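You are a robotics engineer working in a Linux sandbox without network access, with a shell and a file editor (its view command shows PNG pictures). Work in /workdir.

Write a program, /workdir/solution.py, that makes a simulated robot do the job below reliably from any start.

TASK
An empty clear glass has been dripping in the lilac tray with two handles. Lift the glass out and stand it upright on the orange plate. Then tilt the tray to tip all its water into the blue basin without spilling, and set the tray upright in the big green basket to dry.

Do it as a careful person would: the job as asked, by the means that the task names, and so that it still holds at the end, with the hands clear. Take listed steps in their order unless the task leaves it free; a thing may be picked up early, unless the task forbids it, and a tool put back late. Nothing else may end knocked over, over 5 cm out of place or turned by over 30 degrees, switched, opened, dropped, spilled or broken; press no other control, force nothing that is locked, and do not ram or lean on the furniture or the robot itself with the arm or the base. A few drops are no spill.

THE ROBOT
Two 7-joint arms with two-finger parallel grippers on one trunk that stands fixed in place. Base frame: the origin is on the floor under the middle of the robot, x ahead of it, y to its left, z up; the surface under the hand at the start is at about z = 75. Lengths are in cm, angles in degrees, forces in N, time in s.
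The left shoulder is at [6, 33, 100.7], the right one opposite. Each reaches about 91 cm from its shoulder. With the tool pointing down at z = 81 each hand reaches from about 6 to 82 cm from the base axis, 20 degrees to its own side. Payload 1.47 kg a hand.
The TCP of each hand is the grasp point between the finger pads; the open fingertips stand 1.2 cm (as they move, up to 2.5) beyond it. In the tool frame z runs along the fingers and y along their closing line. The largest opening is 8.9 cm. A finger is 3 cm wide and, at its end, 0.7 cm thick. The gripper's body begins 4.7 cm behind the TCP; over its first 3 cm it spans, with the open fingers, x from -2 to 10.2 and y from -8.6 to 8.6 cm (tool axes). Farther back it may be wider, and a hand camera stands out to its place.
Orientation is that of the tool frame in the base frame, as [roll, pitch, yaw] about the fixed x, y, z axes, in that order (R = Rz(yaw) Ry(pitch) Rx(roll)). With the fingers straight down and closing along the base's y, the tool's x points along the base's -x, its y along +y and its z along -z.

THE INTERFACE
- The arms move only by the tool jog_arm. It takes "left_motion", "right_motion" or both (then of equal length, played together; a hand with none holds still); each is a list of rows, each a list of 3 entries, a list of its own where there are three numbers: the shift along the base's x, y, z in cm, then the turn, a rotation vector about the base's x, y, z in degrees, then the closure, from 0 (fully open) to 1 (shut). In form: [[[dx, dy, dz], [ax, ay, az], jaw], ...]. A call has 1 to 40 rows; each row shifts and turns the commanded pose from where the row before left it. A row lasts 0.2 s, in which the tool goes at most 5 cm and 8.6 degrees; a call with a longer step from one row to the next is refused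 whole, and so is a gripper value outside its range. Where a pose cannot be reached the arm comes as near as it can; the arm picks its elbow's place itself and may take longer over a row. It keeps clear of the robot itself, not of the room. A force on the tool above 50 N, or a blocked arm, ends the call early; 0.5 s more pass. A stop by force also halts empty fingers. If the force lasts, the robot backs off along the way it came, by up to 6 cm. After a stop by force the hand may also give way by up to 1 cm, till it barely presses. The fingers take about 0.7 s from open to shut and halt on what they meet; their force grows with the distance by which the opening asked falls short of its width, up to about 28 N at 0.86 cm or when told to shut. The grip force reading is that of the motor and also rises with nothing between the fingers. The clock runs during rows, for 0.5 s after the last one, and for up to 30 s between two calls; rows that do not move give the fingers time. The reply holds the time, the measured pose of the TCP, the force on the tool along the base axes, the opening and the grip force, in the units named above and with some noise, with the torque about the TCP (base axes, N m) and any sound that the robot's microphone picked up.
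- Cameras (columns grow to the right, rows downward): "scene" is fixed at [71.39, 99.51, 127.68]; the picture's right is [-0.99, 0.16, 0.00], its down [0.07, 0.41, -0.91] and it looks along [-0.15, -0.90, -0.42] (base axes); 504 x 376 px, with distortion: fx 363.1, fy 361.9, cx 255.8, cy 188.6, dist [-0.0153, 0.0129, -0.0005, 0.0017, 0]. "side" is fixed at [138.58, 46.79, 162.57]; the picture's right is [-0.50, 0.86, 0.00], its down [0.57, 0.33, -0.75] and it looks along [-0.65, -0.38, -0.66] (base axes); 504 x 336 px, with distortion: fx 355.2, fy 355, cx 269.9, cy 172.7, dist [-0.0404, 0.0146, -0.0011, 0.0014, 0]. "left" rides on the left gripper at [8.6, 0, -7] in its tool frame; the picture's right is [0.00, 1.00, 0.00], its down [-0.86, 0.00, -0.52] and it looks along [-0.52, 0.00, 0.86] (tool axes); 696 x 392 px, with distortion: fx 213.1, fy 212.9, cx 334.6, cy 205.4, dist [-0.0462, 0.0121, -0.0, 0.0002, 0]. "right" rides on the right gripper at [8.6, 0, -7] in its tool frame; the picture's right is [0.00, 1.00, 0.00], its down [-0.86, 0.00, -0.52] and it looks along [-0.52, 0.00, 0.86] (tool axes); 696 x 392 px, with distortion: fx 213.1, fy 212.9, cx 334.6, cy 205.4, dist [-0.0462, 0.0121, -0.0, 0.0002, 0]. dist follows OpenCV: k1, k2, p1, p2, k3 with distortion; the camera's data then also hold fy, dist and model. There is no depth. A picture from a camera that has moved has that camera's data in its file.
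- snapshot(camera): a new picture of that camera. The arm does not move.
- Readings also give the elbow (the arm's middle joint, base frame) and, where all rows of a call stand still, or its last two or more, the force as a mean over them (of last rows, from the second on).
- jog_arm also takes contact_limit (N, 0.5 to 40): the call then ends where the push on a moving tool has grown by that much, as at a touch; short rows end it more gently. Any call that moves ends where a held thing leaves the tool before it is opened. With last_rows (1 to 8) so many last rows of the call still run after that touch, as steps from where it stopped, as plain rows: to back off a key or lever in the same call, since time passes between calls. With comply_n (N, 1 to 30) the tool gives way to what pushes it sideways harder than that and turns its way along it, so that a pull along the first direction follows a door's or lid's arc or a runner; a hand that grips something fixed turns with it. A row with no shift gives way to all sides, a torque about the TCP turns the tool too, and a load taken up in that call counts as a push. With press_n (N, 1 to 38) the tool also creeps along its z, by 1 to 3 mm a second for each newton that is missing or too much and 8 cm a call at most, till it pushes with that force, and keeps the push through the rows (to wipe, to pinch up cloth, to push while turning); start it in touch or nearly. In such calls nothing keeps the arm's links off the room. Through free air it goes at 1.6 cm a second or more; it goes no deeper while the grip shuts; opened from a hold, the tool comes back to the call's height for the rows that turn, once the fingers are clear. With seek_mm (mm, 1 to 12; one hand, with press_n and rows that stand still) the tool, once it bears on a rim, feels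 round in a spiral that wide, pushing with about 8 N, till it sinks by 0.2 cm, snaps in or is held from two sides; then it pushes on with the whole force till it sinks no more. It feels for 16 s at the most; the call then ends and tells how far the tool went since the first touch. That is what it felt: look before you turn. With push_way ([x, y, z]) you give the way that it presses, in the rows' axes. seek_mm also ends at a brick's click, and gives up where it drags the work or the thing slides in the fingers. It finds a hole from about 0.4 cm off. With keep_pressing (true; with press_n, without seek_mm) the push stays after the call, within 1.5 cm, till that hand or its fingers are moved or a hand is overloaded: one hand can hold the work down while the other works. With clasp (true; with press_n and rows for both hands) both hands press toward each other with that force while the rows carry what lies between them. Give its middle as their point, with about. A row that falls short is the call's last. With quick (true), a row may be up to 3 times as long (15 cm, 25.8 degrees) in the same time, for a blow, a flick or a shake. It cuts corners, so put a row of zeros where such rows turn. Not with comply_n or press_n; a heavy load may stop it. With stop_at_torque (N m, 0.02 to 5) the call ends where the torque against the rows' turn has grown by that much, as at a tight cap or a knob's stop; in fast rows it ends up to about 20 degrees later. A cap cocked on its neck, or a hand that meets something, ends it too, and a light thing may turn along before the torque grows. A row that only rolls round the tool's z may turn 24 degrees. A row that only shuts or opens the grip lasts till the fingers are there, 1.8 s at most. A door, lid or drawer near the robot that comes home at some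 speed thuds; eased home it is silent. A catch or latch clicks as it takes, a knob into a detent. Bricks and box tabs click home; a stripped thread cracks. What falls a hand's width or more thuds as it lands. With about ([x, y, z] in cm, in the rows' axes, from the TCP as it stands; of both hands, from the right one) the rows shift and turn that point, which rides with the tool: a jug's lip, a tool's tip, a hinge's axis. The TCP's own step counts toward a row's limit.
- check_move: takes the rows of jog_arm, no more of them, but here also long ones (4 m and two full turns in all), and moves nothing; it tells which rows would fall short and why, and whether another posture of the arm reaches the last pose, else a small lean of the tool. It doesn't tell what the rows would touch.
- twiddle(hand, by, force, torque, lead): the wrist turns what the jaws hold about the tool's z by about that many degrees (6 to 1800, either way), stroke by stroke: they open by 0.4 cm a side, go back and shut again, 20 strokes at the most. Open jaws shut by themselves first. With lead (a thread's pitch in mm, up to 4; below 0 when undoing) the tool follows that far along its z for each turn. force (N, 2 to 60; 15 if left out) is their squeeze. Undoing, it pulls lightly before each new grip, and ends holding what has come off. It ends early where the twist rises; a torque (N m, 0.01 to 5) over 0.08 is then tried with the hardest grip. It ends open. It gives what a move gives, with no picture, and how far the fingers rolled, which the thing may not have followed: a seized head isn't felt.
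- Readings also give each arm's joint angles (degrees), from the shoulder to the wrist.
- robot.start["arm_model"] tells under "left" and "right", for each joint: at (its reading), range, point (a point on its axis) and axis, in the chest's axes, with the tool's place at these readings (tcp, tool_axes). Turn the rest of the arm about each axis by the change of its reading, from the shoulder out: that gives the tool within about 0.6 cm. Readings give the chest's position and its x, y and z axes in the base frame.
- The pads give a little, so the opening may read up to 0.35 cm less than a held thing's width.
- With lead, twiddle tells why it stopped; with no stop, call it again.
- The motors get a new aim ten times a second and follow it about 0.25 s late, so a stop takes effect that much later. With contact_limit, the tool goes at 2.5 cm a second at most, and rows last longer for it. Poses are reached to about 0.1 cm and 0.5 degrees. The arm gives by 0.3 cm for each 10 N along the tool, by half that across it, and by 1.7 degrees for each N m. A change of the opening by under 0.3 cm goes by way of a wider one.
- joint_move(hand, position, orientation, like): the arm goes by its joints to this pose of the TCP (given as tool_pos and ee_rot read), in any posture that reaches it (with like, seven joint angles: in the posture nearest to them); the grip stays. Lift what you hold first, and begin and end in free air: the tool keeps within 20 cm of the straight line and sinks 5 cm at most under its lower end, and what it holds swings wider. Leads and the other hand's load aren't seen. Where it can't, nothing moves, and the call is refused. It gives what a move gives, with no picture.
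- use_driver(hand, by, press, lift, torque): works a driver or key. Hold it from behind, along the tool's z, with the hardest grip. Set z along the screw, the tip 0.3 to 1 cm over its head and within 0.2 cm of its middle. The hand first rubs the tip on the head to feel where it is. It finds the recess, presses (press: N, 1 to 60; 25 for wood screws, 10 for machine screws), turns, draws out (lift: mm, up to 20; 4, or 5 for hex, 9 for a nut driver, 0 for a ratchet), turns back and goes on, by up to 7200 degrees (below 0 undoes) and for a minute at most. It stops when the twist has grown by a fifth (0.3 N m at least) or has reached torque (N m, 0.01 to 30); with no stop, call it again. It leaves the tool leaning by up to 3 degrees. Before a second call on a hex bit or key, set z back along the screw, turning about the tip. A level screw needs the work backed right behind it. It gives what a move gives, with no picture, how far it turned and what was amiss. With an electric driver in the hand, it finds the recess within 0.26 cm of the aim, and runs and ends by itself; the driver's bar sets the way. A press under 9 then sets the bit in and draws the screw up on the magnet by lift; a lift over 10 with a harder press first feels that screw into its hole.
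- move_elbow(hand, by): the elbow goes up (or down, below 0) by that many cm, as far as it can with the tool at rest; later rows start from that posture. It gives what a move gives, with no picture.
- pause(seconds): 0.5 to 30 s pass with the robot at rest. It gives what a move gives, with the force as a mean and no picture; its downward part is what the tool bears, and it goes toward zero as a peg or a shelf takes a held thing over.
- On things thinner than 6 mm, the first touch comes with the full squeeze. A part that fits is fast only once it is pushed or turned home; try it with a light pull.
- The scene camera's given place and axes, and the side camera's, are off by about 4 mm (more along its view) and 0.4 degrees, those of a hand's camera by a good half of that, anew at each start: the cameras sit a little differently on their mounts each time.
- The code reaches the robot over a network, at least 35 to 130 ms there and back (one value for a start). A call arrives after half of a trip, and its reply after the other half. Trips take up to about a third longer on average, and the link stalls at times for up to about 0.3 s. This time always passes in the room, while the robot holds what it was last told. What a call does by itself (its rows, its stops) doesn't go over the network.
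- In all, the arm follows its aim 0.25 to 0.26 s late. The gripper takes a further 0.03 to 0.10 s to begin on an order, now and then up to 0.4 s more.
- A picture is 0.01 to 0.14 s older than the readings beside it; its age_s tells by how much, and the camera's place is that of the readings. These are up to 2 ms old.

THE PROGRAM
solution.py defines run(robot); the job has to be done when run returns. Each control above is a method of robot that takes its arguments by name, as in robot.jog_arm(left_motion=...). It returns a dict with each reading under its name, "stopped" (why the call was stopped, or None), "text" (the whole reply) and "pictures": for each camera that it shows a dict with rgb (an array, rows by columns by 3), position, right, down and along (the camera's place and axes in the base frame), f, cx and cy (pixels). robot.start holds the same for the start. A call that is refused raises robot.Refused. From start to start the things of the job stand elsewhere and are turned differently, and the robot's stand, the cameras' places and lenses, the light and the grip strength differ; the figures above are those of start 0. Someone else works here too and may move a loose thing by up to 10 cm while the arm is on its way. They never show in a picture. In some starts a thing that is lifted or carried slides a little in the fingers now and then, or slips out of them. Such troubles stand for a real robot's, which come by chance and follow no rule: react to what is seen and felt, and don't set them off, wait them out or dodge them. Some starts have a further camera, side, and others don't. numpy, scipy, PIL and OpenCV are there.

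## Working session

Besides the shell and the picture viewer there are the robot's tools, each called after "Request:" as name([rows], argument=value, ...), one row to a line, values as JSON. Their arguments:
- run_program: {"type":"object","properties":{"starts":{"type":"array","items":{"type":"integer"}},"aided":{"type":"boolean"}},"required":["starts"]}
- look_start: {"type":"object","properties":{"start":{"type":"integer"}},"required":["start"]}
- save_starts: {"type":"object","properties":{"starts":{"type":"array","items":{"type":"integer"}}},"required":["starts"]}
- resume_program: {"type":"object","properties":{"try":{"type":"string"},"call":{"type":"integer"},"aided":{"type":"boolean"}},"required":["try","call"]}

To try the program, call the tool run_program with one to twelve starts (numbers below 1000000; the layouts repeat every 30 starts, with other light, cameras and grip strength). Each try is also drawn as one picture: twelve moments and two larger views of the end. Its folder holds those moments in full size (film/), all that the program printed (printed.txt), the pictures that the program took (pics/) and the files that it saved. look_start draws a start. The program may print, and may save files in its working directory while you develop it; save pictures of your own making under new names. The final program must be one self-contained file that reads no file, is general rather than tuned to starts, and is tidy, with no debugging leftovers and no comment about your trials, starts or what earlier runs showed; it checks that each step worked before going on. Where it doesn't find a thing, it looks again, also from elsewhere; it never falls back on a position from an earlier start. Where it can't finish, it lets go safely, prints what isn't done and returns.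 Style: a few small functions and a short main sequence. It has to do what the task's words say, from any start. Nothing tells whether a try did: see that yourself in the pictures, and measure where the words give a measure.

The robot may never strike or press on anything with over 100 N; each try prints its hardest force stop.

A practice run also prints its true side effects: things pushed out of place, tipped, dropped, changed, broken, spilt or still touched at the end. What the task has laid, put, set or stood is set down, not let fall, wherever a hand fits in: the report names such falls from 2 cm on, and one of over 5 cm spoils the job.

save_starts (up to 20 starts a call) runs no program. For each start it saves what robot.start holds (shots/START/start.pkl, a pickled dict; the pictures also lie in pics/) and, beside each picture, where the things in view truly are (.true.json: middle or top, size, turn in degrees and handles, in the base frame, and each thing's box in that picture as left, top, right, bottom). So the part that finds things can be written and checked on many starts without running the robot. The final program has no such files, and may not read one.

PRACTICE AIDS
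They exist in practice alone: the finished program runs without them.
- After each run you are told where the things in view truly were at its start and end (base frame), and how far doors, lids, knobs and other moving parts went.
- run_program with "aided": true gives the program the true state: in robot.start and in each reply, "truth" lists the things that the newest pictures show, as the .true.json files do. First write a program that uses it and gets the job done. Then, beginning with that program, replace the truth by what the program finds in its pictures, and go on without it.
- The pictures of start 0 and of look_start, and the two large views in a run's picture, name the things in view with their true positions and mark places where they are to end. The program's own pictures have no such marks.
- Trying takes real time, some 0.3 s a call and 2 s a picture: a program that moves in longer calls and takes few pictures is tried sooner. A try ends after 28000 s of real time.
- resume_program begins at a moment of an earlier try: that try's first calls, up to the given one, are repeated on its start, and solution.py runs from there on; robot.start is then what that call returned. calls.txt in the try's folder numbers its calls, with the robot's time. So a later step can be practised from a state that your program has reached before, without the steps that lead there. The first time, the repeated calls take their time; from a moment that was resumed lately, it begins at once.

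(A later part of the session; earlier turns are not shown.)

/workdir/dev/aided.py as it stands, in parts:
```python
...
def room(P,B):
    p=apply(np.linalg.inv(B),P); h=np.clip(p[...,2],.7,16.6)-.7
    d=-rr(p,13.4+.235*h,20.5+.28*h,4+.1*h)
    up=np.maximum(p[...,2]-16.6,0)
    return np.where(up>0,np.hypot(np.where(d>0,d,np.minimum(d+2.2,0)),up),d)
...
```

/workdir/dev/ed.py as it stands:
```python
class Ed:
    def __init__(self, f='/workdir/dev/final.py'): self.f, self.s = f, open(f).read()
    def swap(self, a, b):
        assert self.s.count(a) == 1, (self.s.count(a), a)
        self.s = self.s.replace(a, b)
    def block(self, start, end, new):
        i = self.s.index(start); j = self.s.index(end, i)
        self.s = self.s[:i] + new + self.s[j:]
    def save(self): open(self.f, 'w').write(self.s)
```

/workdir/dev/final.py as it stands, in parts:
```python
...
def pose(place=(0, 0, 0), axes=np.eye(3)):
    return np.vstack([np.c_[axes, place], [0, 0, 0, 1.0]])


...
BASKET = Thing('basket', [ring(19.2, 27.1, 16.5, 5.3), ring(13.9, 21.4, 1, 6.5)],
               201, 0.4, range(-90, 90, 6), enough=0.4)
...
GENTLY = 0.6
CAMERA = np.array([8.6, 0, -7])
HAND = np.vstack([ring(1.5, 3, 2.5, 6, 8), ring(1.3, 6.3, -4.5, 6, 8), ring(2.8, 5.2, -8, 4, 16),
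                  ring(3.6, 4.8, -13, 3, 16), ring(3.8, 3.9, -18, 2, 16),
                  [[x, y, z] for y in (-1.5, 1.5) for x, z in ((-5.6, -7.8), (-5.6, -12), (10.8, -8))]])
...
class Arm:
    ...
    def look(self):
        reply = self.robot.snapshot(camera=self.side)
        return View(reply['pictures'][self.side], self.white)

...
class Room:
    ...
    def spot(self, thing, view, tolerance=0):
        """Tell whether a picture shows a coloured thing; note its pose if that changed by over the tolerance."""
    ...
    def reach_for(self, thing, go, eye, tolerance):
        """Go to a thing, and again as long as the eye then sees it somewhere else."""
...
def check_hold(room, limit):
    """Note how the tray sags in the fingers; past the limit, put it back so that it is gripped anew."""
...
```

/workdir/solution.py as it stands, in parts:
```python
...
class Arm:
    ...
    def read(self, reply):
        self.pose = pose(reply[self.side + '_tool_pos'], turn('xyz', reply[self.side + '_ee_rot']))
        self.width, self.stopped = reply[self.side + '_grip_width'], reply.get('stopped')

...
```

```bash
cd /workdir; python - <<'E'
import sys; sys.path.insert(0,'dev')
from ed import Ed
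e=Ed()
e.swap("""    check_hold(room, 20)
    basket = room.reach_for(""","""    check_hold(room, 20)
    room.spot(BASKET, room.right.look(), tolerance=2)
    basket = room.reach_for(""")
e.save()
E
ls runs | cut -d_ -f1 | sort | uniq -c | tr '\n' ' '; echo; grep -h -i -c . /dev/null; for f in runs/0{1,2}*/printed.txt; do l=$(grep -i -E 'slip|slid|Gave up|lost' $f | tr '\n' ' ' | cut -c1-200); [ -n "$l" ] && echo "$(basename $(dirname $f)): $l"; done | tail -40
```

```text
      1 003       1 004       1 005       1 006       1 007      12 008      12 009       1 010       1 011       1 012      10 013      12 014       6 015       6 016      12 017      12 018       1 019      12 020      12 021      12 022      10 023 
0
013_start30: Trying again: the glass slipped out of the fingers. Gave up because the tray could not be made out from near. Not done: emptying the tray into the basin; setting the tray in the basket. 
013_start35: Gave up because the left hand did not get through: out of reach. Not done: setting the tray in the basket. 
013_start36: Gave up because the tray is not seen in the hand. Not done: setting the tray in the basket. 
013_start38: Gave up because the left hand did not get through: out of reach. Not done: setting the tray in the basket. 
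014_start35: Trying again: the glass slipped out of the fingers. 
014_start40: Gave up because the left hand did not get through: out of reach. Not done: emptying the tray into the basin; setting the tray in the basket. 
014_start41: Trying again: the tray slipped out of the fingers. Gave up because the left hand did not get through: stopped in row 6 (left hand): the force on the tool changed by as much as was asked; the commanded
014_start42: Gave up because the left hand did not get through: stopped in row 6 (left hand): the force on the tool changed by as much as was asked; the commanded pose now lies on the row's line, as far along as t
014_start44: Trying again: the tray slipped out of the fingers. Gave up because the left hand did not get through: out of reach. Not done: setting the tray in the basket. 
014_start47: Trying again: the tray slipped out of the fingers. Gave up because the left hand did not get through: out of reach. Not done: setting the tray in the basket. 
014_start49: Trying again: the tray slipped out of the fingers. Gave up because the left hand did not get through: out of reach. Not done: setting the tray in the basket. 
015_start54: Trying again: the glass slipped out of the fingers. Trying again: the tray slipped out of the fingers. Gave up because the tray is not seen in the hand. Not done: emptying the tray into the basin; set
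016_start40: Trying again: the tray slid in the fingers. 
016_start42: Trying again: the tray slid in the fingers. Trying again: the tray slid in the fingers. Trying again: the tray slid in the fingers. Trying again: the tray slid in the fingers. Gave up because the tray
017_start58: Trying again: the tray slipped out of the fingers. 
017_start59: Gave up because the left hand did not get through: out of reach. Not done: finding the things; standing the glass on the plate; emptying the tray into the basin; setting the tray in the basket. 
018_start61: Trying again: the tray slipped out of the fingers. 
018_start65: Trying again: the tray slipped out of the fingers. 
018_start67: Gave up because the plate was not found. Not done: standing the glass on the plate; emptying the tray into the basin; setting the tray in the basket. 
018_start71: Gave up because the plate was not found. Not done: standing the glass on the plate; emptying the tray into the basin; setting the tray in the basket. 
020_start71: Trying again: the glass slipped out of the fingers. Trying again: the glass slipped out of the fingers. 
020_start73: Trying again: the glass slipped out of the fingers. 
020_start81: Trying again: the tray slid in the fingers. 
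021_start87: Trying again: the glass slipped out of the fingers. 
022_start105: Trying again: the tray slid in the fingers. Trying again: the tray slid in the fingers. 
022_start97: Trying again: the tray slid in the fingers. 
023_start101: Trying again: the glass slipped out of the fingers. 
```

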